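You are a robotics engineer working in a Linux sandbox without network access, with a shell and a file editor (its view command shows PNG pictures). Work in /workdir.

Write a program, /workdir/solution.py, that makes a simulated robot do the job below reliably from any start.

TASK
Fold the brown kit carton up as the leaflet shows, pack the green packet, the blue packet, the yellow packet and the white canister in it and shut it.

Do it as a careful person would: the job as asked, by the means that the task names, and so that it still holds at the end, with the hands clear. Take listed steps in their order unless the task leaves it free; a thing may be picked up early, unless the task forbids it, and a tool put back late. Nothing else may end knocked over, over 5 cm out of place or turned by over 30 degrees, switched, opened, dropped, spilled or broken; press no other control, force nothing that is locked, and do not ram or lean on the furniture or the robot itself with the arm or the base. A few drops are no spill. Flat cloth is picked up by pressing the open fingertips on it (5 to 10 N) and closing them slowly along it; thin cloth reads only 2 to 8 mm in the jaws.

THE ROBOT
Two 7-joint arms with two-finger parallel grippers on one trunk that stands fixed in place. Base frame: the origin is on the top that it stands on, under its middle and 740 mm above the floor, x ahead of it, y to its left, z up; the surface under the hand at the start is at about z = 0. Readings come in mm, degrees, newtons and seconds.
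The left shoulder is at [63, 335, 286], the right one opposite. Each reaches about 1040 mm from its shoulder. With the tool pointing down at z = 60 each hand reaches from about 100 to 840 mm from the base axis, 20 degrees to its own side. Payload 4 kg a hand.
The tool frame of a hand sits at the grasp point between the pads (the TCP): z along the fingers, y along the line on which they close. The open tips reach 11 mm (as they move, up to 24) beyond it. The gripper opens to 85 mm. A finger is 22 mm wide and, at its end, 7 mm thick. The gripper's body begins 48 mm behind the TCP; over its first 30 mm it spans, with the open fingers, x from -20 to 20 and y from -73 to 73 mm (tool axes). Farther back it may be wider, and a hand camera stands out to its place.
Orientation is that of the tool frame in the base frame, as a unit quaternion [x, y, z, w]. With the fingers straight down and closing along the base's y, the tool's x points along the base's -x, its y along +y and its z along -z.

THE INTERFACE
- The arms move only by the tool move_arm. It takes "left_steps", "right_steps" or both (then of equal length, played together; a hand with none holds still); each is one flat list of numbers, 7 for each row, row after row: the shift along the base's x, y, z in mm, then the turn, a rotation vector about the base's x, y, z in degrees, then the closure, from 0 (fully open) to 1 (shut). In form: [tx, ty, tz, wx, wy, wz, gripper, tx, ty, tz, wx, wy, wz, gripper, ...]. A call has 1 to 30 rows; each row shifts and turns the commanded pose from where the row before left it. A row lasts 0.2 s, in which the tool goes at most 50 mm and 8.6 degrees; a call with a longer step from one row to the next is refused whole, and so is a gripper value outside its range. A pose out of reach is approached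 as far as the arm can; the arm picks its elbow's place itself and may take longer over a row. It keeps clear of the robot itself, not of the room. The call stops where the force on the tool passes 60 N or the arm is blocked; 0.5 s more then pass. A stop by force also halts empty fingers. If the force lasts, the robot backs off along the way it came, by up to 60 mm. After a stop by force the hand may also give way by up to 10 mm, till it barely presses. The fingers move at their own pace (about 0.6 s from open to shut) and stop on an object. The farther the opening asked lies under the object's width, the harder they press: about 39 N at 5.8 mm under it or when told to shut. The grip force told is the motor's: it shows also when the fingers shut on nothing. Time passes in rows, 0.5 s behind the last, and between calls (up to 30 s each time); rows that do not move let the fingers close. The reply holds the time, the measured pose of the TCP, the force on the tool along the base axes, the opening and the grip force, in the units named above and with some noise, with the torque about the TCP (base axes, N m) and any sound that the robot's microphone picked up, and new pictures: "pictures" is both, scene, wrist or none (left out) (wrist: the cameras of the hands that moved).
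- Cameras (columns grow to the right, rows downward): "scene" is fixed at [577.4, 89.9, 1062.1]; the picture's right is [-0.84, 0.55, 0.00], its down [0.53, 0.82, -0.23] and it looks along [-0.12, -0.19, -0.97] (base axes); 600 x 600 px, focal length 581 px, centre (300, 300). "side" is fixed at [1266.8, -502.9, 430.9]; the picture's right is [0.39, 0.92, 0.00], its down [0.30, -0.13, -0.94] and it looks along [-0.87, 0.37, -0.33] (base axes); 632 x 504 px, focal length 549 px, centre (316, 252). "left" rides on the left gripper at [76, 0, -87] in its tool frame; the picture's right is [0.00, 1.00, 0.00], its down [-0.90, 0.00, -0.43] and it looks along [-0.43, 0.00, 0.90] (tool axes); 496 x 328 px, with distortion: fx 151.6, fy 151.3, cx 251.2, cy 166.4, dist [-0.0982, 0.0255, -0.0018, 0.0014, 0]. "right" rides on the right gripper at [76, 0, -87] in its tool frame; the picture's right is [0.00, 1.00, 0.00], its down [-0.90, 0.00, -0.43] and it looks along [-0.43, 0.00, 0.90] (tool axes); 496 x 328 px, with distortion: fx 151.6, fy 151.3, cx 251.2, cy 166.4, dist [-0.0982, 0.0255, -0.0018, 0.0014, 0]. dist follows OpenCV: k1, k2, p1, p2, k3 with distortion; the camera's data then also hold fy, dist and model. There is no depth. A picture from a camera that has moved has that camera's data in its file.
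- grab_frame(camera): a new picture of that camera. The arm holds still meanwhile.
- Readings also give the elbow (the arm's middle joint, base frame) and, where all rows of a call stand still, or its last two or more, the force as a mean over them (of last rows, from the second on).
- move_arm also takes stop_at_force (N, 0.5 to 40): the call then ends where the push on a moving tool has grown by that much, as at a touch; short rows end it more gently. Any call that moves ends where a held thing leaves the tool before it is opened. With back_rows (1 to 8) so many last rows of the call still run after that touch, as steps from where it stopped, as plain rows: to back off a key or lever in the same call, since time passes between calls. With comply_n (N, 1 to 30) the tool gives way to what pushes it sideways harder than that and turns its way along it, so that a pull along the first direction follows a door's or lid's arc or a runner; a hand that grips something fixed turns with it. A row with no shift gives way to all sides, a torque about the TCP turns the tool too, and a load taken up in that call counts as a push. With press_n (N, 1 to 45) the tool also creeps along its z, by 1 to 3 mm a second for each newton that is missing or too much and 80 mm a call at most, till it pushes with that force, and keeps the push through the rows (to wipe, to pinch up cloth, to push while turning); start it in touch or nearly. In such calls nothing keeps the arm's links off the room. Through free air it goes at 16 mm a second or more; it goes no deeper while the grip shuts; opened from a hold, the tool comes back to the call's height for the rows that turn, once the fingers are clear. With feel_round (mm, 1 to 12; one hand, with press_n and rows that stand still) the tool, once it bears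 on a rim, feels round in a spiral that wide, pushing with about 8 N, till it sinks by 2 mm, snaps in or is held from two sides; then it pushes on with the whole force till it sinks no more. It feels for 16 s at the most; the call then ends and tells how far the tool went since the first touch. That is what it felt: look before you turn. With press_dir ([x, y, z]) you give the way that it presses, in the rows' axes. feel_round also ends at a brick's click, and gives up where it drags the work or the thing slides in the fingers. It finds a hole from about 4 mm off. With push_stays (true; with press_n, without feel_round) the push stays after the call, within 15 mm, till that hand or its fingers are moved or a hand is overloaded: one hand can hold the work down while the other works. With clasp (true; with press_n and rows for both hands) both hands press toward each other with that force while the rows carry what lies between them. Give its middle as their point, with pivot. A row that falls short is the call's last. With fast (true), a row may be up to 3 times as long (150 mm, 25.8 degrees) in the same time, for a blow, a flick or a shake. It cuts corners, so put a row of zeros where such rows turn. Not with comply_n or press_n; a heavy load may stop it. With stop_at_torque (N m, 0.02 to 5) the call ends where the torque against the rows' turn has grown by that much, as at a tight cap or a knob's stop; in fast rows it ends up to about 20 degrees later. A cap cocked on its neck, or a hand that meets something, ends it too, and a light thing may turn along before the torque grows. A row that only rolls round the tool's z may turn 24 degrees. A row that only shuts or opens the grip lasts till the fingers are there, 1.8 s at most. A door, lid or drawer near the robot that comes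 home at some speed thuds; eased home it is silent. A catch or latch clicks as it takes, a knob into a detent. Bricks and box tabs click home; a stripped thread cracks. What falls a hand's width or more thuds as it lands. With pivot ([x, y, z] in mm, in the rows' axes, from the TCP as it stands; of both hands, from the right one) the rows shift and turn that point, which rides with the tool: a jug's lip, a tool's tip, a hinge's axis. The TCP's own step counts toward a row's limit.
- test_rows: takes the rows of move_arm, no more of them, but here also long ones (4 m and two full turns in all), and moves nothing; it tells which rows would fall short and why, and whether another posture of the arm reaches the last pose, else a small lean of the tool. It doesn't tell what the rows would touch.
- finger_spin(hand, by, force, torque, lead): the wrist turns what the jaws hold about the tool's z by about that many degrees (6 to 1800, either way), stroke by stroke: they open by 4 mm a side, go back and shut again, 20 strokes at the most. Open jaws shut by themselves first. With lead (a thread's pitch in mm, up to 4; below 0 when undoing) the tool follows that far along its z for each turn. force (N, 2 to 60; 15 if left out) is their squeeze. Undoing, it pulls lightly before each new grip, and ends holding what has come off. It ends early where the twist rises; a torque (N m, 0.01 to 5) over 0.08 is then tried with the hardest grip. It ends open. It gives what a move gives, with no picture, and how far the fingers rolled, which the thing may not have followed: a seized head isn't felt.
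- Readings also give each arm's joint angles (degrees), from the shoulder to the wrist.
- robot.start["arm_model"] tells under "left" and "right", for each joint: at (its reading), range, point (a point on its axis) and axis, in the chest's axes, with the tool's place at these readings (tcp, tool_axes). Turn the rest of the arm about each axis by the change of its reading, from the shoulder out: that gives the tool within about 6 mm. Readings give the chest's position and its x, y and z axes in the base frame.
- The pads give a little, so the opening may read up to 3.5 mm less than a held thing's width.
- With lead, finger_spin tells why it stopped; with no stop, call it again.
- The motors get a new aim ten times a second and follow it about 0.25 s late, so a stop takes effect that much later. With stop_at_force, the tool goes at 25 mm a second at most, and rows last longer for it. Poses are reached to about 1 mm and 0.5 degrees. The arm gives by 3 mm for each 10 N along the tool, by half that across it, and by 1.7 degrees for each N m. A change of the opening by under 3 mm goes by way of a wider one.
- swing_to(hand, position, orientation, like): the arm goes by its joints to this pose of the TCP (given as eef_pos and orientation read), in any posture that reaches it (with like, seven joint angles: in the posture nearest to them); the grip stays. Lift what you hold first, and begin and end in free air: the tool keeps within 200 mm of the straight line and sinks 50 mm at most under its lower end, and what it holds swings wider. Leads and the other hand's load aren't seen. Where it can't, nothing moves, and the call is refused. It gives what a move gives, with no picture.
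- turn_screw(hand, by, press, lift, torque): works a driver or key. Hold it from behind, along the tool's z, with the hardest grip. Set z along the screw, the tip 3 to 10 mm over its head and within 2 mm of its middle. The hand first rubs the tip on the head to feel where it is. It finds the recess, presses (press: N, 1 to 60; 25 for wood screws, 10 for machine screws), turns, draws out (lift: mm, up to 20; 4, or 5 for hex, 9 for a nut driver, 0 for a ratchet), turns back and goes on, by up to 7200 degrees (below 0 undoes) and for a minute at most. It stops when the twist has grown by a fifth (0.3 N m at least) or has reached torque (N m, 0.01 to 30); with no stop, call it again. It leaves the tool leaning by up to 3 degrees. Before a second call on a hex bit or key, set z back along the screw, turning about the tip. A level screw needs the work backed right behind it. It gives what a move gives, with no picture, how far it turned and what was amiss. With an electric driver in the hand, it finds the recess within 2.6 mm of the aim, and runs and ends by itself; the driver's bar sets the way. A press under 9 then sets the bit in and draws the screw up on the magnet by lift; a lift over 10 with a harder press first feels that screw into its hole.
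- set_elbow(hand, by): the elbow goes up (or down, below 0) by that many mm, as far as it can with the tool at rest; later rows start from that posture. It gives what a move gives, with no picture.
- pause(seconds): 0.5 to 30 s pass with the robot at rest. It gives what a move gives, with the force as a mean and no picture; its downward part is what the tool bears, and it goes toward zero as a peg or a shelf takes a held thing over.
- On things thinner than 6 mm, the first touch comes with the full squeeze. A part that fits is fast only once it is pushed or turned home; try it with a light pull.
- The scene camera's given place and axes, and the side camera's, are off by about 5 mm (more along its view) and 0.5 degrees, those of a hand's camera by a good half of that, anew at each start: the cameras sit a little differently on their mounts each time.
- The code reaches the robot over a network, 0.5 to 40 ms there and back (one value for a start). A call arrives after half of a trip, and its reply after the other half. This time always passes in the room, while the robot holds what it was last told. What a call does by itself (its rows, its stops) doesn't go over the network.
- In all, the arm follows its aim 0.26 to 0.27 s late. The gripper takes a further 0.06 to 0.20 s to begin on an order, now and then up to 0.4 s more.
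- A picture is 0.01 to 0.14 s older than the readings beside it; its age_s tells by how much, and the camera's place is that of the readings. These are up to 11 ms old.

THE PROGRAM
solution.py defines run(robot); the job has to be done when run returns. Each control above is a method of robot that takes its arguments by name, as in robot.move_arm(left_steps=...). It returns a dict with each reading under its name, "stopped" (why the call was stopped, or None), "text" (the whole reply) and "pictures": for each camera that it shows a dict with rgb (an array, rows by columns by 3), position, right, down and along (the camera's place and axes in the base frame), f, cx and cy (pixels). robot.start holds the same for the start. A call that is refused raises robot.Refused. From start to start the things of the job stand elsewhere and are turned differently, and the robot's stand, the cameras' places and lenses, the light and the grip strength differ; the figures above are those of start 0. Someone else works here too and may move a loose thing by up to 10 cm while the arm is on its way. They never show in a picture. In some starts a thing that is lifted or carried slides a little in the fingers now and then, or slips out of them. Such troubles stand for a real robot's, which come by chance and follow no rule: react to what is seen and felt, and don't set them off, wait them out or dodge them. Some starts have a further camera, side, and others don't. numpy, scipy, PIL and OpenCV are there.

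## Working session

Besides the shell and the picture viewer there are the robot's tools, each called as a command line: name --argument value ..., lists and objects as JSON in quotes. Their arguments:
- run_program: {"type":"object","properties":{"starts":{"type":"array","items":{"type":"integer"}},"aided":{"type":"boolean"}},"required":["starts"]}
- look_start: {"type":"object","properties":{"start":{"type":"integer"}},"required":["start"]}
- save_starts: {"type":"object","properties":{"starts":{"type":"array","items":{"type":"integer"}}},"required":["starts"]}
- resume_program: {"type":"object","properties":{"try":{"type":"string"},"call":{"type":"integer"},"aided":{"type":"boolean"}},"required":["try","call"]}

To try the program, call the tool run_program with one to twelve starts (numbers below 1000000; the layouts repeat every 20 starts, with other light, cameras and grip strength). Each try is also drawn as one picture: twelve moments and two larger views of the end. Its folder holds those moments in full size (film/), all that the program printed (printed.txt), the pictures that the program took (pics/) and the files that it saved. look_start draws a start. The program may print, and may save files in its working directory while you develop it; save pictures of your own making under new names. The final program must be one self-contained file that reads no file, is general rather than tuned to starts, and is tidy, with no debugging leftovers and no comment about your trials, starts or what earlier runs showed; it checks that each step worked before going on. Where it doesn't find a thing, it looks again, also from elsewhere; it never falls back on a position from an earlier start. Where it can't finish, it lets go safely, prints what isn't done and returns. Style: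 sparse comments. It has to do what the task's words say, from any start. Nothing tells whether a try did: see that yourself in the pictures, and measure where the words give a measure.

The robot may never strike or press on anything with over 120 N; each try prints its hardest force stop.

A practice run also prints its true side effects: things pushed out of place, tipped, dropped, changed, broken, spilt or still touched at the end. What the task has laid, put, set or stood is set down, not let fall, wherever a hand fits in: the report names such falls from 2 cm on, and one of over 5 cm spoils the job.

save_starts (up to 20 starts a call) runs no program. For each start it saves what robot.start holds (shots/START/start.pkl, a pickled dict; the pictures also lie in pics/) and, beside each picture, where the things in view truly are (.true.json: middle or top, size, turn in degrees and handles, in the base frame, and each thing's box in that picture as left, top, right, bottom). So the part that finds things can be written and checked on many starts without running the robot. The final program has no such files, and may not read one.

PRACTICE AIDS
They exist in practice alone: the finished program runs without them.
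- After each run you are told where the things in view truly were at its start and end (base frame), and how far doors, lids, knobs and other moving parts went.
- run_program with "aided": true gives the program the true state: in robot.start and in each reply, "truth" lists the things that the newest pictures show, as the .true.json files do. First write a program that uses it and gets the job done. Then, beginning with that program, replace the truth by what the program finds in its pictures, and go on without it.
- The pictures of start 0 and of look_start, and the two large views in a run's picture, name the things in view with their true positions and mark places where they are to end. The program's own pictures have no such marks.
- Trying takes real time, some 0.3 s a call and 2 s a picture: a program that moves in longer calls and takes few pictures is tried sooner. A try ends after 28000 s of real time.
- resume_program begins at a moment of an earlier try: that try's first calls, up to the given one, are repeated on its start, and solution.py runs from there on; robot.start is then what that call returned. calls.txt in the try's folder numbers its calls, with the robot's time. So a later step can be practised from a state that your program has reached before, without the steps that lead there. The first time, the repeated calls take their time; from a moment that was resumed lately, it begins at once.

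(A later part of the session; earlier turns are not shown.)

```bash
cd /workdir; cat dev/dbg.py; grep -n "STEP\|PRINT" runs/060_start416/log.txt | cut -c1-260
```

```text
import pickle, base64, traceback, time
np.set_printoptions(precision=1, suppress=True, linewidth=200)
TRUE = {"base": "", "front": "front wall", "top": "wall top", "inner": "inner wall", "back": "back wall", "lid": "lid", "flap": "flap"}
for _s, _n in ((1, "right"), (-1, "left")):
    TRUE.update({("side", _s): _n + " side", ("wing", _s): _n + " lid wing", ("ear", 1, _s): _n + " front ear", ("ear", -1, _s): _n + " back ear"})
def ab(n): return n[:2] if isinstance(n, str) else n[0][0] + "".join("+-"[k < 0] for k in n[1:])
TR = {}; LOG = []; SHOWN = {}
def log(*a):
    LOG.append(" ".join(map(str, a))); open("log.txt", "a").write(LOG[-1] + "\n")
def tbend(n):
    t = TR.get(TRUE[n]) or next((v for k, v in TR.items() if n == "flap" and "flap" in k), None)
    return t and t.get("now")
_call = Hands.call
def call(self, control, **k):
    self.n = getattr(self, "n", 0) + 1
    if self.n > 1400: raise RuntimeError("too many calls")
    try: r = _call(self, control, **k)
    except Setback as e: log("  REFUSED", e); raise
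    TR.update({t["name"].replace("brown kit carton", "").strip(): t for t in self.reading.get("truth", [])})
    extra = [l for l in self.reading["text"].split("\n") if l and control != "grab_frame" and not l.startswith(("time_s", "left_", "right_", "chest", "left joints", "right joints", "truth", "stops so"))]
    if extra: log("  !", self.n, control, str(extra)[:170])
    return r
Hands.call = call
_fit = fit_carton
def fit_carton(*a, **k):
    r = _fit(*a, **k); SHOWN["agree"] = r[1]; return r
def report(job, tag):
    c = job.carton; t = TR.get(""); out = [f"  {job.hands.n} {job.hands.reading['time_s']:.0f}s {tag} a{SHOWN.get('agree', 0):.2f}", c.place.round()]
    if t: out.append("err %s" % np.r_[(c.place[:2] - t["centre"][:2]) @ c.frame[:2, :2], wrap(c.place[2] - t["yaw"] + 90)])
    for n in list(PANELS)[1:]:
        tb = tbend(n); v = (c.bends[n], -999 if tb is None else tb)
        if np.abs(vec(*v) - SHOWN.get(n, (0, -999 if tb is None else 0))).max() > 2.5: SHOWN[n] = v; out.append(f"{ab(n)}={v[0]:.0f}" + ("" if tb is None else f"/{tb:.0f}"))
    log(*out)
def wrapm(name, before=None, after=None):
    f = getattr(Job, name)
    def g(self, *a, **k):
        if before: before(self, *a, **k)
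        r = f(self, *a, **k)
        if after: after(self, r, *a, **k)
        return r
    setattr(Job, name, g)
wrapm("look", after=lambda j, r, *a, **k: report(j, "look"))
wrapm("survey", after=lambda j, r: (report(j, "survey"), log("  cams", *[f"{n}{c.error}" for n, c in j.eyes.cameras.items()], "leaflet", None if j.planner.leaflet is None else (j.planner.leaflet[:2, 3], TR.get("carton leaflet", {}).get("centre")))))
_swing = Hands.swing
def swing(self, hand, T, q):
    before = self.angles(hand); _swing(self, hand, T, q)
    if np.abs(self.angles(hand) - q).max() > 20: log("  swing off", self.n, hand, q.round(), self.angles(hand).round())
    self.q = getattr(self, "q", {}); self.q[hand] = self.angles(hand)
Hands.swing = swing
_route = Planner.route
def route(self, hand, start, goal, obstacles):
    try: return _route(self, hand, start, goal, obstacles)
    except Setback: log("  noroute", hand, start.round(), goal.round()); pickle.dump((hand, start, goal, obstacles), open("noroute.pkl", "wb")); raise
Planner.route = route
def things(j, r, *a, **k):
    bad = [f"{n[0]}:{norm(p[:2] - TR[n]['centre'][:2]):.0f}/{wrap(2 * (p[2] - TR[n]['yaw'])) / 2 * (n[0] != 'w'):.0f}" for n, p in r.items() if n in TR]
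    if bad or not TR: log("    things", *bad, *([f"{n[0]}{p.round()}" for n, p in r.items()] if not TR else []))
wrapm("note_things", after=things)
wrapm("best_station", after=lambda j, r, st, steps, R: log("  station", r[0], {ab(k[0]): round(v) for k, v in R.items() if k[1:] == tuple(r[0])}))
wrapm("carry", before=lambda j, n, t, *a: log("  carry", n, j.things[n][1], vec(*t[0])))
wrapm("engage", after=lambda j, r, n: log("  engage", r[0], r[2], type(r[1]).__name__, "F", j.hands.force(r[0]).round()))
def did(j, r, hand, path, **k):
    C = j.carton.frame; T = np.linalg.inv(C) @ j.hands.pose(hand)
    log("      do", j.hands.n, hand[0], (T[:3, 3] + finger_reach(max(0, j.hands.width(hand))) * T[:3, 2]).round(1), "F", (j.hands.force(hand) @ C[:3, :3]).round(), "w%.1f" % j.hands.width(hand), "q3 %.0f>%.0f q6 %.0f" % (getattr(j.hands, "q", {}).get(hand, [0] * 7)[2], *j.hands.angles(hand)[[2, 5]]), *(["oF", (j.hands.force(other(hand)) @ C[:3, :3]).round()] if other(hand) not in j.parked else []), *peek(j))
PEEK = []
def peek(j):
    if not PEEK: return []
    for c in PEEK[0].split():
        if c in j.eyes.cameras: j.hands.call("grab_frame", camera=c)
    t = TR.get("")
    return [f"{ab(n)}={tbend(n)}" for n in PEEK[1:]] + ([((vec(*t["centre"]) - j.carton.frame[:3, 3]) @ j.carton.frame[:3, :3]).round()] if t else [])
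wrapm("do", after=did)
wrapm("lock_front", before=lambda j: PEEK.__setitem__(slice(None), ["scene side", "front", "top", "inner"] if TR else []), after=lambda j, r: PEEK.clear())
_gap = Hands.set_gap
def set_gap(self, hand, gap):
    _gap(self, hand, gap)
    if gap == 0: log("      do shut", self.n, hand, self.width(hand))
Hands.set_gap = set_gap
wrapm("shut", before=lambda j: PEEK.__setitem__(slice(None), ["scene side", "back", "lid", "flap", ("wing", 1), ("wing", -1)] if TR else []))
_learn = Table.learn
def learn(self, spot, there): log("  probe", spot, there); _learn(self, spot, there)
Table.learn = learn
_print = print
def print(*a): log("PRINT", *a); _print(*a)

def snapshot(job, i):
    j = job
    return dict(i=i, t=j.hands.reading["time_s"], n=getattr(j.hands, "n", 0), aims={h: tuple(a) for h, a in j.hands.aims.items()}, carton=j.carton and (j.carton.place, j.carton.bends),
                table=j.table and (j.table.known, j.table.brinks), stage=j.stage and j.stage is TRAY_STAGE, things=dict(j.things), packed=list(j.packed), set=j.set, parked=set(j.parked),
                leaflet=j.planner.leaflet, cams={n: (c.error, c.cast) for n, c in j.eyes.cameras.items()})
def run(robot):
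    hist, first = [], 0
    if RESUME:
        now = dict(robot.start); start = dict(RESUME["start"], **{k: v for k, v in now.items() if k != "pictures"})
        for p in start["pictures"].values(): p["rgb"] = np.full(p.pop("shape"), 120, np.uint8)
        class R:
            def __getattr__(s, k): return start if k == "start" else getattr(robot, k)
        job = j = Job(R()); k = min(RESUME["hist"], key=lambda k: abs(k["t"] - now["time_s"])); first = k["i"]; hist = RESUME["hist"][:first]
        log("resumed", k["t"], now["time_s"]); j.hands.n = k["n"]
        j.hands.aims = {h: Aim(*a) for h, a in k["aims"].items()}; j.carton = Carton(*k["carton"]); j.table = Table(k["table"][0]); j.table.brinks = k["table"][1]
        j.stage = {None: None, True: TRAY_STAGE, False: LID_STAGE}[k["stage"]]; j.things, j.packed, j.parked = k["things"], k["packed"], k["parked"]
        j.planner.leaflet, j.planner.floor, j.set = k["leaflet"], 55, k.get("set", {})
        for n, (e, c) in k["cams"].items(): j.eyes.cameras[n].error, j.eyes.cameras[n].cast = e, c
        keep = RESUME_START
    else:
        job = Job(robot)
        if NOSIDE and int(robot.start["left_eef_pos"][0] * 10) % 2: job.eyes.cameras.pop("side", None)
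        log("cameras", list(job.eyes.cameras))
        keep = {k: robot.start[k] for k in ("arm_model", "chest position")}
        keep["pictures"] = {n: dict({k: v for k, v in p.items() if k != "rgb"}, shape=p["rgb"].shape) for n, p in robot.start["pictures"].items()}
    t0 = time.time()
    for i, (title, action, *args) in list(enumerate(job.steps()))[first:LAST]:
        hist.append(snapshot(job, i)); pickle.dump(dict(start=keep, hist=hist), open("state.pkl", "wb"))
        log(f"STEP {i} call {hist[-1]['n']} t={hist[-1]['t']:.0f} real={time.time() - t0:.0f}", title, *args)
        try:
            job.attempt(action, *args) if RETRY else action(*args)
        except (GiveUp, Setback) as e:
            print("FAILED", i, title, args, repr(e)); return
        except Exception:
            print("CRASH", i, title, traceback.format_exc()[-900:]); return
    hist.append(snapshot(job, i + 1)); pickle.dump(dict(start=keep, hist=hist), open("state.pkl", "wb"))
    print("END call", job.hands.n, "real %.0f" % (time.time() - t0), *[f"{ab(n)}={tbend(n):.0f}" for n in list(PANELS)[1:] if tbend(n) is not None])
2:STEP 0 call 0 t=0 real=0 finding the things
6:STEP 1 call 34 t=89 real=123 folding the sides ('side', 1) 10 79
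17:PRINT Setback: the jaws did not get the yellow packet alone
48:STEP 2 call 130 t=278 real=328 folding the sides ('side', -1) 10 79
62:STEP 3 call 158 t=334 real=401 folding the ears ('ear', 1, 1)
71:STEP 4 call 178 t=374 real=448 folding the ears ('ear', 1, -1)
81:STEP 5 call 199 t=414 real=491 folding the ears ('ear', -1, 1)
91:STEP 6 call 221 t=457 real=539 folding the ears ('ear', -1, -1)
101:STEP 7 call 243 t=500 real=589 raising the front wall
117:STEP 8 call 276 t=556 real=661 locking the front wall
131:STEP 9 call 320 t=619 real=744 creasing the wings ('wing', 1) 5 76
165:STEP 10 call 403 t=785 real=939 creasing the wings ('wing', -1) 5 76
180:STEP 11 call 434 t=845 real=1003 creasing the flap flap 0 30
195:STEP 12 call 462 t=895 real=1065 raising the back wall
209:STEP 13 call 491 t=949 real=1124 packing the green packet green packet
219:STEP 14 call 512 t=981 real=1160 packing the blue packet blue packet
229:STEP 15 call 533 t=1012 real=1206 packing the yellow packet yellow packet
239:STEP 16 call 555 t=1044 real=1237 packing the white canister white canister
249:STEP 17 call 577 t=1078 real=1271 shutting the lid
275:PRINT END call 650 real 1378 fr=90 to=82 in=97 ba=87 li=93 fl=87 s+=89 w+=88 e++=90 e-+=90 s-=89 w-=88 e+-=99 e--=90
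```

View /workdir/runs/060_start416/film.png

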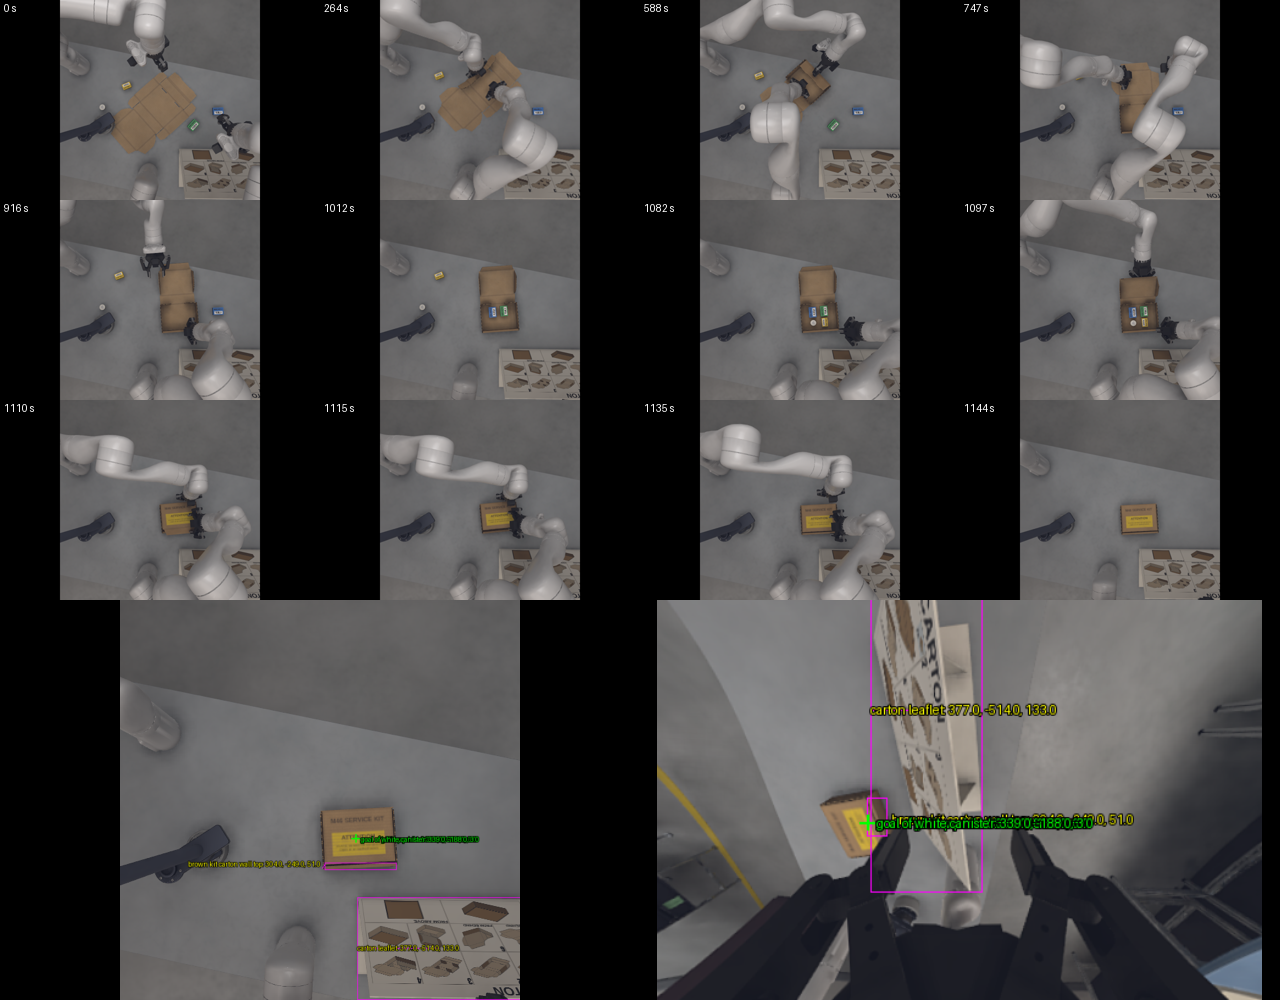

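```bash
cd /workdir; sed -n 6,135p runs/060_start416/log.txt | cut -c1-200 | grep -v "do shut"; ls runs/060_start416/pics | tr '\n' ' ' | cut -c1-4000
```

```text
STEP 1 call 34 t=89 real=123 folding the sides ('side', 1) 10 79
  station [410.  20.   9.] {'e-+': 13, 'in': 17, 'e--': 24, 'fr': 20, 's+': 24, 's-': 26, 'e++': 28, 'e+-': 26}
  ! 38 move_arm ["stopped in row 2 (left hand): the force on the tool changed by as much as was asked; the commanded pose now lies on the row's line, as far along as the tool got"]
  probe [438.6  95.4] True
  ! 44 move_arm ["stopped in row 2 (left hand): the force on the tool changed by as much as was asked; the commanded pose now lies on the row's line, as far along as the tool got"]
  probe [482.1  31.4] True
  carry yellow packet [205.7 108.3 -11.4] [200.  175.  -11.4]
  54 143s look a0.98 [302. -81.   9.] err [-1. -0. -0.]
    things g:0/-2 b:0/-0 y:2/-2 w:3/-0
PRINT Setback: the jaws did not get the yellow packet alone
  station [410.  20.   9.] {'e-+': 13, 'in': 17, 'e--': 24, 's+': 24, 'fr': 20, 's-': 26, 'e++': 28, 'e+-': 26}
  carry yellow packet [205.  108.2 -12. ] [200. 175. -12.]
  67 169s look a0.99 [302. -81.   9.] err [-1.  -0.2 -0. ]
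    things g:0/-2 b:0/-0 y:1/-2 w:3/-0
  72 173s look a0.97 [302. -81.   9.] err [-0.8  0.  -0.1]
    things g:0/2 b:0/-0 y:1/-2 w:1/-0
  ! 78 move_arm ["stopped in row 2 (right hand): the force on the tool changed by as much as was asked; the commanded pose now lies on the row's line, as far along as the tool got"]
  86 196s look a0.99 [302. -81.   9.] err [-0.8  0.4 -0. ]
    things g:1/2 b:1/-1 y:1/-1 w:1/-0
  92 204s look a1.00 [303. -81.   9.] err [-0.1  0.4 -0. ]
      do 93 l [-61.2   0.4   2.2] F [ 0.  4. 12.] w0.1 q3 -1>-0 q6 34
  101 217s look a0.98 [392.  -1.   9.] err [-0.   1.3  0.4]
    things g:1/2 b:1/-1 y:1/-1 w:1/-0
  station [391.8  -0.7   9.4] {'fr': 22, 'in': 20, 's+': 20, 's-': 26, 'e++': 28, 'e-+': 13, 'e+-': 26, 'e--': 17}
  105 226s look a0.92 [390.  -1.   9.] err [-1.8  1.1  0.4]
      do 106 r [ -0.5 -30.1   6.2] F [-7. -4. 35.] w0.2 q3 1>9 q6 22
  111 237s look a0.97 [392.  -1.   9.] err [-0.2  0.   0.4]
  engage right left Press F [-8. -6. 35.]
      do 112 l [ -0.  163.2  39.7] F [-0.  1.  0.] w0.1 q3 2>2 q6 28 oF [-8. -5. 35.]
      do 113 l [  0.6 151.1  -0.1] F [ 1. 11.  6.] w0.1 q3 2>2 q6 22 oF [-7. -5. 34.]
      do 114 l [  0.5 151.1  -0. ] F [ 2. 14.  6.] w0.1 q3 2>2 q6 22 oF [-7. -5. 34.]
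      do 115 l [ -0.1 145.4  21.9] F [ 2. 15.  3.] w0.1 q3 2>2 q6 27 oF [-6. -5. 35.]
      do 116 l [ -0.8 158.8  22.3] F [-0.  0. -0.] w0.1 q3 2>1 q6 24 oF [-6. -4. 34.]
  119 245s look a0.93 [392.  -1.  10.] err [-0.2  0.5 -0.2] s+=8/8
      do 121 l [-0.3 76.2 23.3] F [-0.  7.  6.] w0.1 q3 2>-0 q6 27 oF [-5. -4. 35.]
      do 123 l [  0.8 117.  107.1] F [ 1. -0.  0.] w0.1 q3 2>-25 q6 24 oF [-5. -4. 35.]
  130 278s look a0.98 [392.  -1.  10.] err [-0.3  1.  -0.3] s+=85/84
    things g:1/2 b:1/-1 y:1/-1 w:1/-0
STEP 2 call 130 t=278 real=328 folding the sides ('side', -1) 10 79
  133 285s look a0.97 [392.  -1.  10.] err [-0.1  0.6 -0.4]
      do 134 l [-6.  31.8  6. ] F [-5.  7. 34.] w0.1 q3 -1>-6 q6 30
  139 294s look a0.98 [391.  -1.  10.] err [-0.3  1.2 -0.3]
  engage left right Press F [-7.  6. 34.]
      do 140 r [   0.4 -162.7   39.1] F [-0. -1. -0.] w0.2 q3 -1>-1 q6 32 oF [-5.  6. 35.]
      do 141 r [   0.1 -153.1    0.1] F [ -1. -15.   8.] w0.2 q3 -1>-2 q6 27 oF [-4.  7. 34.]
      do 142 r [   0.3 -146.7   23.8] F [  2. -12.   2.] w0.2 q3 -1>-3 q6 31 oF [-5.  6. 34.]
      do 143 r [  -0.5 -158.9   23. ] F [ 0. -0.  0.] w0.2 q3 -1>-2 q6 30 oF [-4.  6. 33.]
  146 302s look a0.94 [392.  -1.  10.] err [-0.1  1.4 -0.3] s-=9/9
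      do 148 r [  0.7 -76.9  22.9] F [-1. -8.  8.] w0.2 q3 -1>2 q6 31 oF [-4.  7. 34.]
      do 150 r [   0.2 -116.6  106.2] F [-1.  0.  0.] w0.2 q3 -1>18 q6 38 oF [-4.  6. 33.]
  158 334s look a0.88 [392.  -2.  10.] err [-0.5  0.1 -0.5] s-=83/85 e+-=0/-7 e--=0/-7
    things g:1/2 b:0/-0 y:1/-1 w:1/-0
STEP 3 call 158 t=334 real=401 folding the ears ('ear', 1, 1)
  161 342s look a0.94 [392.  -2.   9.] err [-0.9 -0.3 -0.6]
      do 162 r [ -0.9 -30.4   5.8] F [-8. -3. 37.] w0.2 q3 1>9 q6 22
  168 351s look a0.89 [393.  -1.  10.] err [ 0.3  0.7 -0.5]
  engage right left Press F [-7. -6. 37.]
      do 169 l [41.  82.2 13.2] F [-0. -0.  0.] w22.6 q3 -1>1 q6 33 oF [-8. -3. 37.]
      do 171 l [ 40.2  74.1 111.2] F [-0. -0. -1.] w37.9 q3 -1>1 q6 48 oF [-7. -4. 36.]
  178 374s look a0.86 [394.  -1.  10.] err [-0.1 -0.3 -0.5] e++=89/88
    things g:1/2 b:0/-0 y:1/-1 w:1/-0
STEP 4 call 178 t=374 real=448 folding the ears ('ear', 1, -1)
  182 383s look a0.93 [393.  -1.  10.] err [-0.7 -0.3 -0.5] s-=86/85
      do 183 l [-6.1 31.2  6.3] F [-5.  8. 36.] w0.0 q3 -0>-6 q6 31
  189 392s look a0.86 [394.  -1.  10.] err [-0.2  1.  -0.5] s-=82/85
  engage left right Press F [-7.  5. 36.]
      do 190 r [ 41.2 -82.2  12. ] F [-0. -2. -1.] w23.2 q3 1>-0 q6 36 oF [-4.  6. 36.]
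      do 192 r [ 38.9 -74.1 110.9] F [ 0. -0.  0.] w38.0 q3 1>-0 q6 50 oF [-4.  5. 35.]
  199 414s look a0.95 [394.  -1.  10.] err [-0.6  1.4 -0.3] s-=85/85 e+-=90/88
    things g:1/2 b:0/-0 y:1/-1 w:1/-0
STEP 5 call 199 t=414 real=491 folding the ears ('ear', -1, 1)
  203 424s look a0.96 [394.  -1.  10.] err [-1.   1.4 -0.3] s-=82/85
      do 204 r [ -0.9 -30.1   6.1] F [-10.  -4.  37.] w0.0 q3 1>9 q6 22
  210 433s look a0.97 [395.   0.  10.] err [ 0.1  1.5 -0.2] e++=86/88
  engage right left Press F [-7. -6. 36.]
      do 211 l [-40.7  81.1  11.7] F [ 0.  0. -0.] w22.7 q3 -0>0 q6 26 oF [-8. -4. 35.]
      do 213 l [-41.5  74.3 109.5] F [0. 0. 0.] w38.0 q3 -0>1 q6 43 oF [-8. -4. 36.]
  221 457s look a0.98 [396.  -0.  10.] err [-0.4  0.7 -0.3] e++=89/88 e-+=89/88 s-=85/85
    things g:1/-1 b:0/-0 y:1/-1 w:1/-0
STEP 6 call 221 t=457 real=539 folding the ears ('ear', -1, -1)
  226 468s look a0.93 [396.  -1.   9.] err [-0.5 -0.3 -0.5] e+-=87/88
      do 227 l [ 0.7 29.8  6.1] F [-3.  5. 36.] w0.0 q3 24>7 q6 21
  233 477s look a0.97 [396.  -2.  10.] err [ 0.1 -0.8 -0.4] e++=92/88
  engage left right Press F [-5.  4. 36.]
      do 234 r [-41.5 -81.8  11.2] F [-0.  0. -0.] w22.9 q3 1>-1 q6 27 oF [-4.  6. 36.]
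      do 236 r [-39.8 -74.9 109.6] F [-0. -0.  0.] w37.6 q3 1>-1 q6 44 oF [-4.  6. 36.]
  243 500s look a0.98 [395.  -0.  10.] err [-0.4  0.9 -0.4] e++=89/88 e+-=92/88 e--=90/88
    things g:1/2 b:0/-0 y:1/-1 w:1/-0
STEP 7 call 243 t=500 real=589 raising the front wall
  248 510s look a0.96 [397.   0.  10.] err [ 1.1  1.3 -0.5] e++=85/88 e+-=86/88
      do 249 r [-15.    0.2   6.3] F [-8. -6. 38.] w0.0 q3 25>8 q6 22
  255 518s look a0.95 [396.   1.  10.] err [-0.8  0.7 -0.4] e++=82/88
  engage right left Press F [-6. -6. 38.]
      do 256 l [197.6   1.4  39. ] F [-1. -0. -0.] w0.0 q3 -26>-23 q6 61 oF [-6. -6. 39.]
      do 257 l [185.8   0.8  -0.4] F [ 5. -2.  1.] w0.0 q3 -26>-22 q6 55 oF [-7. -6. 38.]
      do 258 l [185.8   0.7   1.9] F [10. -2. -0.] w0.0 q3 -26>-22 q6 54 oF [-7. -6. 38.]
      do 259 l [167.2   1.   52.8] F [6. 0. 2.] w0.0 q3 -26>-24 q6 58 oF [-6. -6. 38.]
      do 260 l [194.    0.7  50.5] F [0. 0. 0.] w0.0 q3 -26>-24 q6 62 oF [-6. -5. 38.]
  263 527s look a0.96 [396.   1.  10.] err [-1.2  0.8 -0.4]
      do 265 l [47.8 -1.  62.5] F [2. 2. 9.] w0.0 q3 -26>-32 q6 73 oF [-6. -5. 39.]
      do 267 l [126.    0.4 115. ] F [-0.  0.  1.] w0.0 q3 -26>-31 q6 95 oF [-6. -5. 38.]
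  276 556s look a0.96 [396.  -0.   9.] err [-0.2 -0.2 -0.6] fr=51/50 to=34/31 e++=93/88 e+-=94/88
    things g:1/2 b:0/-0 y:1/-1 w:1/-0
STEP 8 call 276 t=556 real=661 locking the front wall
  280 566s look a0.94 [397.   2.   9.] err [ 1.3  1.5 -0.6] fr=46/50 to=38/31
      do 281 r [-25.8   0.6   6.1] F [-7. -5. 39.] w0.0 q3 24>3 q6 19 fr=50.1 to=30.6 in=1.4 [-0. -2.  1.]
  290 580s look a0.93 [398.   1.  10.] err [ 1.3  1.  -0.5] fr=51/50 to=34/31 in=-3/1
  engage right left Press F [-5. -6. 39.]
      do 291 l [180.2  -1.3  57.6] F [ 0. -0. -0.] w66.2 q3 1>1 q6 91 oF [-6. -4. 39.] fr=50.1 to=30.6 in=1.4 [-1.  0.  1.]
      do 294 l [56.3 -0.3 51. ] F [ 2. -1.  4.] w47.2 q3 1>-2 q6 83 oF [-6. -4. 38.] fr=91.1 to=61.5 in=8.8 [-1.  0.  1.]
      do 297 l [60.2 -1.  13.8] F [-1. -0.  4.] w24.8 q3 1>7 q6 40 oF [-4. -4. 37.] fr=90.5 to=97.4 in=59.0 [-1.  0.  1.]
      do 300 l [67.9 -0.9 14.9] F [-0.  0.  6.] w9.2 q3 1>8 q6 41 oF [-5. -3. 37.] fr=90.5 to=72.2 in=108.0 [-0. -0.  1.]
  ! 304 move_arm ['heard: click, click']
      do 304 l [68.3 -1.8  8.8] F [ 1. -3.  1.] w10.0 q3 1>7 q6 42 oF [-4. -4. 38.] fr=89.6 to=80.8 in=99.7 [-0. -0.  1.]
      do 308 l [70.  -0.8 70.8] F [-1. -0.  0.] w40.5 q3 1>8 q6 50 oF [-6. -4. 38.] fr=89.5 to=80.6 in=98.5 [-0. -0.  1.]
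  320 619s look a0.98 [397.   1.   9.] err [ 0.3 -0.1  0.4] fr=90/90 to=90/81 in=90/98 s+=89/89 e++=90/90 e-+=93/88 s-=89/89 e+-=90/99
    things g:1/2 b:0/-0 y:1/-1 w:1/-0
STEP 9 call 320 t=619 real=744 creasing the wings ('wing', 1) 5 76
  station [410. 100. 120.] {'li': 26, 'w-': 24, 'w+': 22, 'ba': 26, 'fl': 26, 'pa': 31}
  ! 324 move_arm ["stopped in row 2 (right hand): the force on the tool changed by as much as was asked; the commanded pose now lies on the row's line, as far along as the tool got"]
  probe [596.8 -63.5] True
000_left.json 000_left.png 000_right.json 000_right.png 000_scene.json 000_scene.png 000_side.json 000_side.png 008_scene.json 008_scene.png 009_right.json 009_right.png 010_left.json 010_left.png 011_side.json 011_side.png 013_left.json 013_left.png 017_left.json 017_left.png 021_right.json 021_right.png 025_right.json 025_right.png 031_left.json 031_left.png 034_left.json 034_left.png 039_right.json 039_right.png 042_right.json 042_right.png 067_scene.json 067_scene.png 068_right.json 068_right.png 069_left.json 069_left.png 070_side.json 070_side.png 082_scene.json 082_scene.png 083_right.json 083_right.png 084_left.json 084_left.png 085_side.json 085_side.png 087_scene.json 087_scene.png 088_right.json 088_right.png 089_left.json 089_left.png 090_side.json 090_side.png 103_scene.json 103_scene.png 104_right.json 104_right.png 105_left.json 105_left.png 106_side.json 106_side.png 109_scene.json 109_scene.png 110_right.json 110_right.png 111_left.json 111_left.png 112_side.json 112_side.png 119_scene.json 119_scene.png 120_right.json 120_right.png 121_left.json 121_left.png 122_side.json 122_side.png 125_right.json 125_right.png 126_scene.json 126_scene.png 129_scene.json 129_scene.png 130_right.json 130_right.png 131_left.json 131_left.png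 132_side.json 132_side.png 138_left.json 138_left.png 139_right.json 139_right.png 140_scene.json 140_scene.png 150_scene.json 150_scene.png 151_right.json 151_right.png 152_left.json 152_left.png 153_side.json 153_side.png 155_left.json 155_left.png 156_scene.json 156_scene.png 159_scene.json 159_scene.png 160_right.json 160_right.png 161_left.json 161_left.png 162_side.json 162_side.png 167_right.json 167_right.png 168_left.json 168_left.png 169_scene.json 169_scene.png 179_scene.json 179_scene.png 180_right.json 180_right.png 181_left.json 181_left.png 182_side.json 182_side.png 184_right.json 184_right.png 185_scene.json 185_scene.png 189_scene.json 189_scene.png 190_right.json 190_right.png 191_left.json 191_left.png 192_side.json 192_side.png 200_scene.json 200_scene.png 201_right.json 201_right.png 202_left.json 202_left.png 203_side.json 203_side.png 206_left.json 206_left.png 207_scene.json 207_scene.png 211_scene.json 211_scene.png 212_right.json 212_right.png 213_left.json 213_left.png 214_side.json 214_side.png 222_scene.json 222_scene.png 223_right.json 223_right.png 224_left.json 224_left.png 225_side.json 225_side.png 228_right.json 228_right.png 229_scene.json 229_scene.png 233_scene.json 233_scene.png 234_right.json 234_right.png 235_left.json 235_left.png 236_side.json 236_side.png 245_scene.json 245_scene.png 246_right.json 246_right.png 247_left.json 247_left.png 248_side.json 248_side.png 252_left.json 252_left.png 253_scene.json 253_scene.png 257_scene.json 257_scene.png 258_right.json 258_right.png 259_left.json 259_left.png 260_side.json 260_side.png 267_scene.json 267_scene.png 268_right.json 268_right.png 269_left.json 269_left.png 270_side.json 270_side.png 274_right.json 274_right.png 275_scene.json 275_scene.png 279_scene.json 279_scene.png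 280_right.json 280_right.png 281_left.json 281_left.png 282_side.json 282_side.png 288_left.json 288_left.png 289_right.json 289_right.png 290_scene.json 290_scene.png 301_scene.json 301_scene.png 302_right.json 302_right.png 303_left.json 303_left.png 304_side.json 304_side.png 307_right.json 307_right.png 308_scene.json 308_scene.png 310_scene.json 310_scene.png 311_side.json 311_side.png 315_scene.json 315_scene.png 316_right.json 316_right.png 317_left.json 317_left.png 318_side.json 318_side.png 320_scene.json 320_scene.png 321_side.json 321_side.png 323_scene.json 323_scene.png 324_side.json 324_side.png 326_scene.json 326_scene.png 327_side.json 327_side.png 329_scene.json 329_scene.png 330_side.json 330_side.png 333_scene.json 333_scene.png 334_side.json 334_side.png 337_scene.json 337_scene.png 338_side.json 338_side.png 345_scene.json 345_scene.png 346_right.json 346_right.png 347_left.json 347_left.png 348_side.j
```

```bash
cd /workdir; ls runs/060_start416/pics | grep png | tr '\n' ' ' | cut -c1900-4500; echo; cat runs/060_start416/calls.txt | sed -n '560,600p' | cut -c1-120
```

```text
6_right.png 347_left.png 348_side.png 365_scene.png 366_right.png 367_left.png 368_side.png 379_scene.png 380_right.png 381_left.png 382_side.png 386_scene.png 387_right.png 388_left.png 389_side.png 397_scene.png 398_right.png 399_left.png 400_side.png 403_left.png 404_scene.png 409_scene.png 410_right.png 411_left.png 412_side.png 418_right.png 419_left.png 420_scene.png 429_scene.png 430_right.png 431_left.png 432_side.png 435_right.png 436_scene.png 440_scene.png 441_right.png 442_left.png 443_side.png 449_left.png 450_right.png 451_scene.png 460_scene.png 461_right.png 462_left.png 463_side.png 466_right.png 467_scene.png 470_scene.png 471_right.png 472_left.png 473_side.png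 479_left.png 480_right.png 481_scene.png 488_scene.png 489_right.png 490_left.png 491_side.png 494_right.png 495_scene.png 500_scene.png 501_right.png 502_left.png 503_side.png 517_scene.png 518_right.png 519_left.png 520_side.png 521_scene.png 522_right.png 523_left.png 524_side.png 527_scene.png 528_right.png 529_left.png 530_side.png 539_right.png 540_scene.png 542_scene.png 543_right.png 544_left.png 545_side.png 548_scene.png 549_right.png 550_left.png 551_side.png 560_right.png 561_scene.png 563_scene.png 564_right.png 565_left.png 566_side.png 570_scene.png 571_right.png 572_left.png 573_side.png 582_right.png 583_scene.png 585_scene.png 586_right.png 587_left.png 588_side.png 592_scene.png 593_right.png 594_left.png 595_side.png 604_right.png 605_scene.png 609_right.png 610_scene.png 612_scene.png 613_side.png 616_scene.png 617_right.png 618_left.png 619_side.png 621_scene.png 622_side.png 624_scene.png 625_side.png 627_scene.png 628_side.png 630_scene.png 631_side.png 633_scene.png 634_side.png 636_scene.png 637_side.png 639_scene.png 640_side.png 642_scene.png 643_side.png 645_scene.png 646_side.png 648_scene.png 649_side.png 651_scene.png 652_side.png 654_scene.png 655_side.png 657_scene.png 658_side.png 660_scene.png 661_side.png 664_scene.png 665_side.png 668_scene.png 669_side.png 671_scene.png 672_side.png 676_scene.png 677_right.png 678_left.png 679_side.png 

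560 1049.4 s swing_to
561 1052.8 s swing_to
562 1054.3 s move_arm
563 1054.3 s grab_frame
564 1054.3 s grab_frame
565 1054.4 s grab_frame
566 1054.4 s grab_frame
567 1057.6 s move_arm
568 1059.5 s move_arm
569 1061.2 s move_arm
570 1067.0 s move_arm
571 1068.1 s move_arm
572 1070.0 s move_arm
573 1071.5 s move_arm
574 1072.8 s move_arm
575 1072.8 s grab_frame
576 1072.8 s grab_frame
577 1077.8 s swing_to
578 1079.9 s swing_to
579 1081.6 s move_arm
580 1081.6 s grab_frame
581 1081.6 s grab_frame
582 1084.9 s move_arm
583 1085.0 s grab_frame
584 1085.0 s grab_frame
585 1088.3 s swing_to
586 1090.2 s move_arm
587 1090.2 s grab_frame
588 1090.2 s grab_frame
589 1090.3 s grab_frame
590 1090.3 s grab_frame
591 1095.3 s move_arm
592 1095.3 s grab_frame
593 1095.3 s grab_frame
594 1097.0 s move_arm
595 1097.0 s grab_frame
596 1097.1 s grab_frame
597 1098.8 s move_arm
598 1098.8 s grab_frame
599 1098.8 s grab_frame
600 1100.6 s move_arm
```

```bash
cd /workdir; python3 -c "
from PIL import Image
d='runs/060_start416/pics/'
fs=['539_right','560_right','582_right','604_right']
im=Image.new('RGB',(1500,1000))
for i,f in enumerate(fs):
    a=Image.open(d+f+'.png').crop((130,40,380,207)).resize((750,500),Image.LANCZOS)
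    im.paste(a,((i%2)*750,(i//2)*500))
im.save('tmp/v.png')"
```

```text
(no output)
```

View /workdir/tmp/v.png

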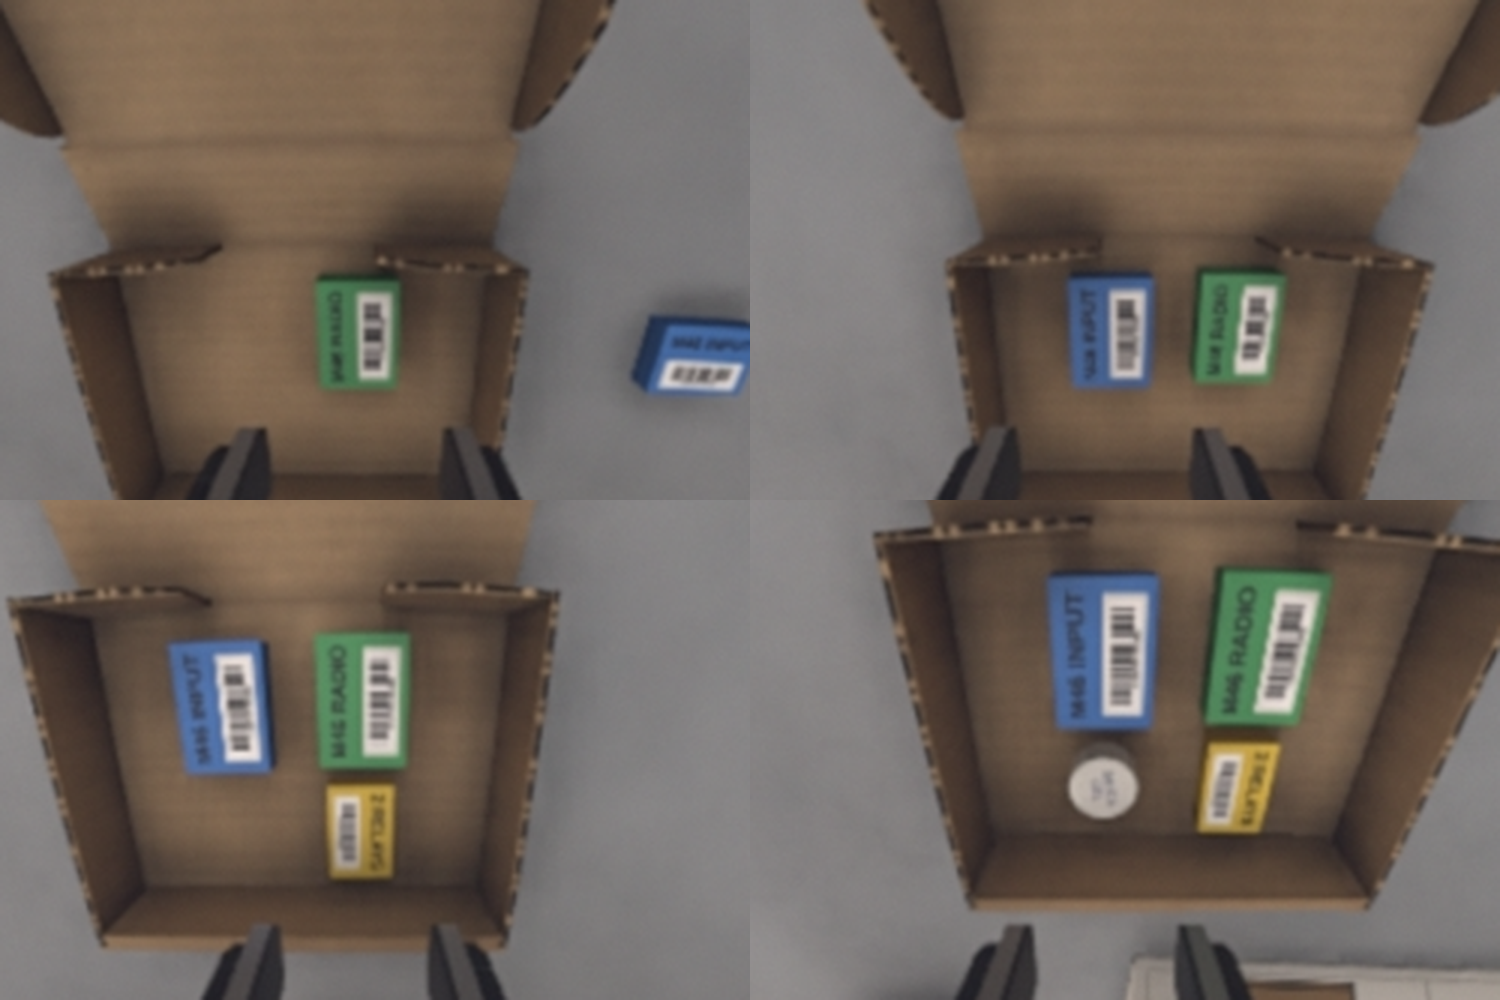

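```bash
cd /workdir; python3 -c "
from PIL import Image, ImageOps
d='runs/060_start416/pics/'
fs=[('604_right',(190,135,330,190)),('582_right',(150,145,310,205))]
im=Image.new('RGB',(1400,1100))
for i,(f,b) in enumerate(fs):
    a=ImageOps.autocontrast(Image.open(d+f+'.png').convert('RGB').crop(b),preserve_tone=True).resize((1400,550),Image.BICUBIC)
    im.paste(a,(0,i*550))
im.save('tmp/v.png')"; grep -h "e+-\|e++" runs/060_start4*/log.txt | grep -E "fr=90/90" | cut -c1-170; cat runs/060_start416/printed.txt | tail -5
```

```text
  388 828s look a0.96 [411.  30. 324.] err [-0.6  0.9  0. ] fr=90/90 to=90/81 in=90/98 s+=89/89 e++=90/90 s-=89/89 e+-=90/90
  367 748s look a0.99 [412.  46. 326.] err [-0.7 -0.4  0.1] fr=90/90 to=90/80 in=90/99 s+=89/89 e++=90/90 s-=89/89
  273 562s look a0.99 [376. -68.  64.] err [0.2 0.9 0.4] fr=90/90 to=90/81 in=90/98 s+=89/89 e++=90/90 s-=89/89 e+-=90/90
  356 714s look a0.99 [480. -13. 324.] err [-1.3 -0.3 -0.3] fr=90/90 to=90/80 in=90/99 s+=89/89 e++=90/90 e-+=96/88 s-=89/89
  263 554s look a0.94 [400. -26.  15.] err [-0.7 -0.5 -0.5] fr=90/90 to=90/81 in=90/98 s+=89/89 s-=89/89 e+-=90/90
  350 678s look a0.95 [ 407. -103.   47.] err [-0.1 -0.3  0.2] fr=90/90 to=90/80 in=90/99 s+=89/89 e++=90/90 s-=89/89 e--=98/88
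  338 646s look a0.97 [497. -25.  46.] err [-1.2  0.4  0.4] fr=90/90 to=90/81 in=90/98 s+=89/89 e++=90/90 s-=89/89 e+-=90/90
  354 656s look a0.98 [397. -60.  25.] err [1.  0.7 0. ] fr=90/90 to=90/80 in=90/99 s+=89/89 e++=90/90 s-=89/89 e+-=90/90
  320 619s look a0.98 [397.   1.   9.] err [ 0.3 -0.1  0.4] fr=90/90 to=90/81 in=90/98 s+=89/89 e++=90/90 e-+=93/88 s-=89/89 e+-=90/99
  286 618s look a0.97 [ 401. -277.    3.] err [-1.5 -0.2 -0.4] fr=90/90 to=90/81 in=90/98 s+=89/89 e++=90/90 s-=89/89 e+-=90/90
Setback: the jaws did not get the yellow packet alone
END call 650 real 1378 fr=90 to=82 in=97 ba=87 li=93 fl=87 s+=89 w+=88 e++=90 e-+=90 s-=89 w-=88 e+-=99 e--=90
```

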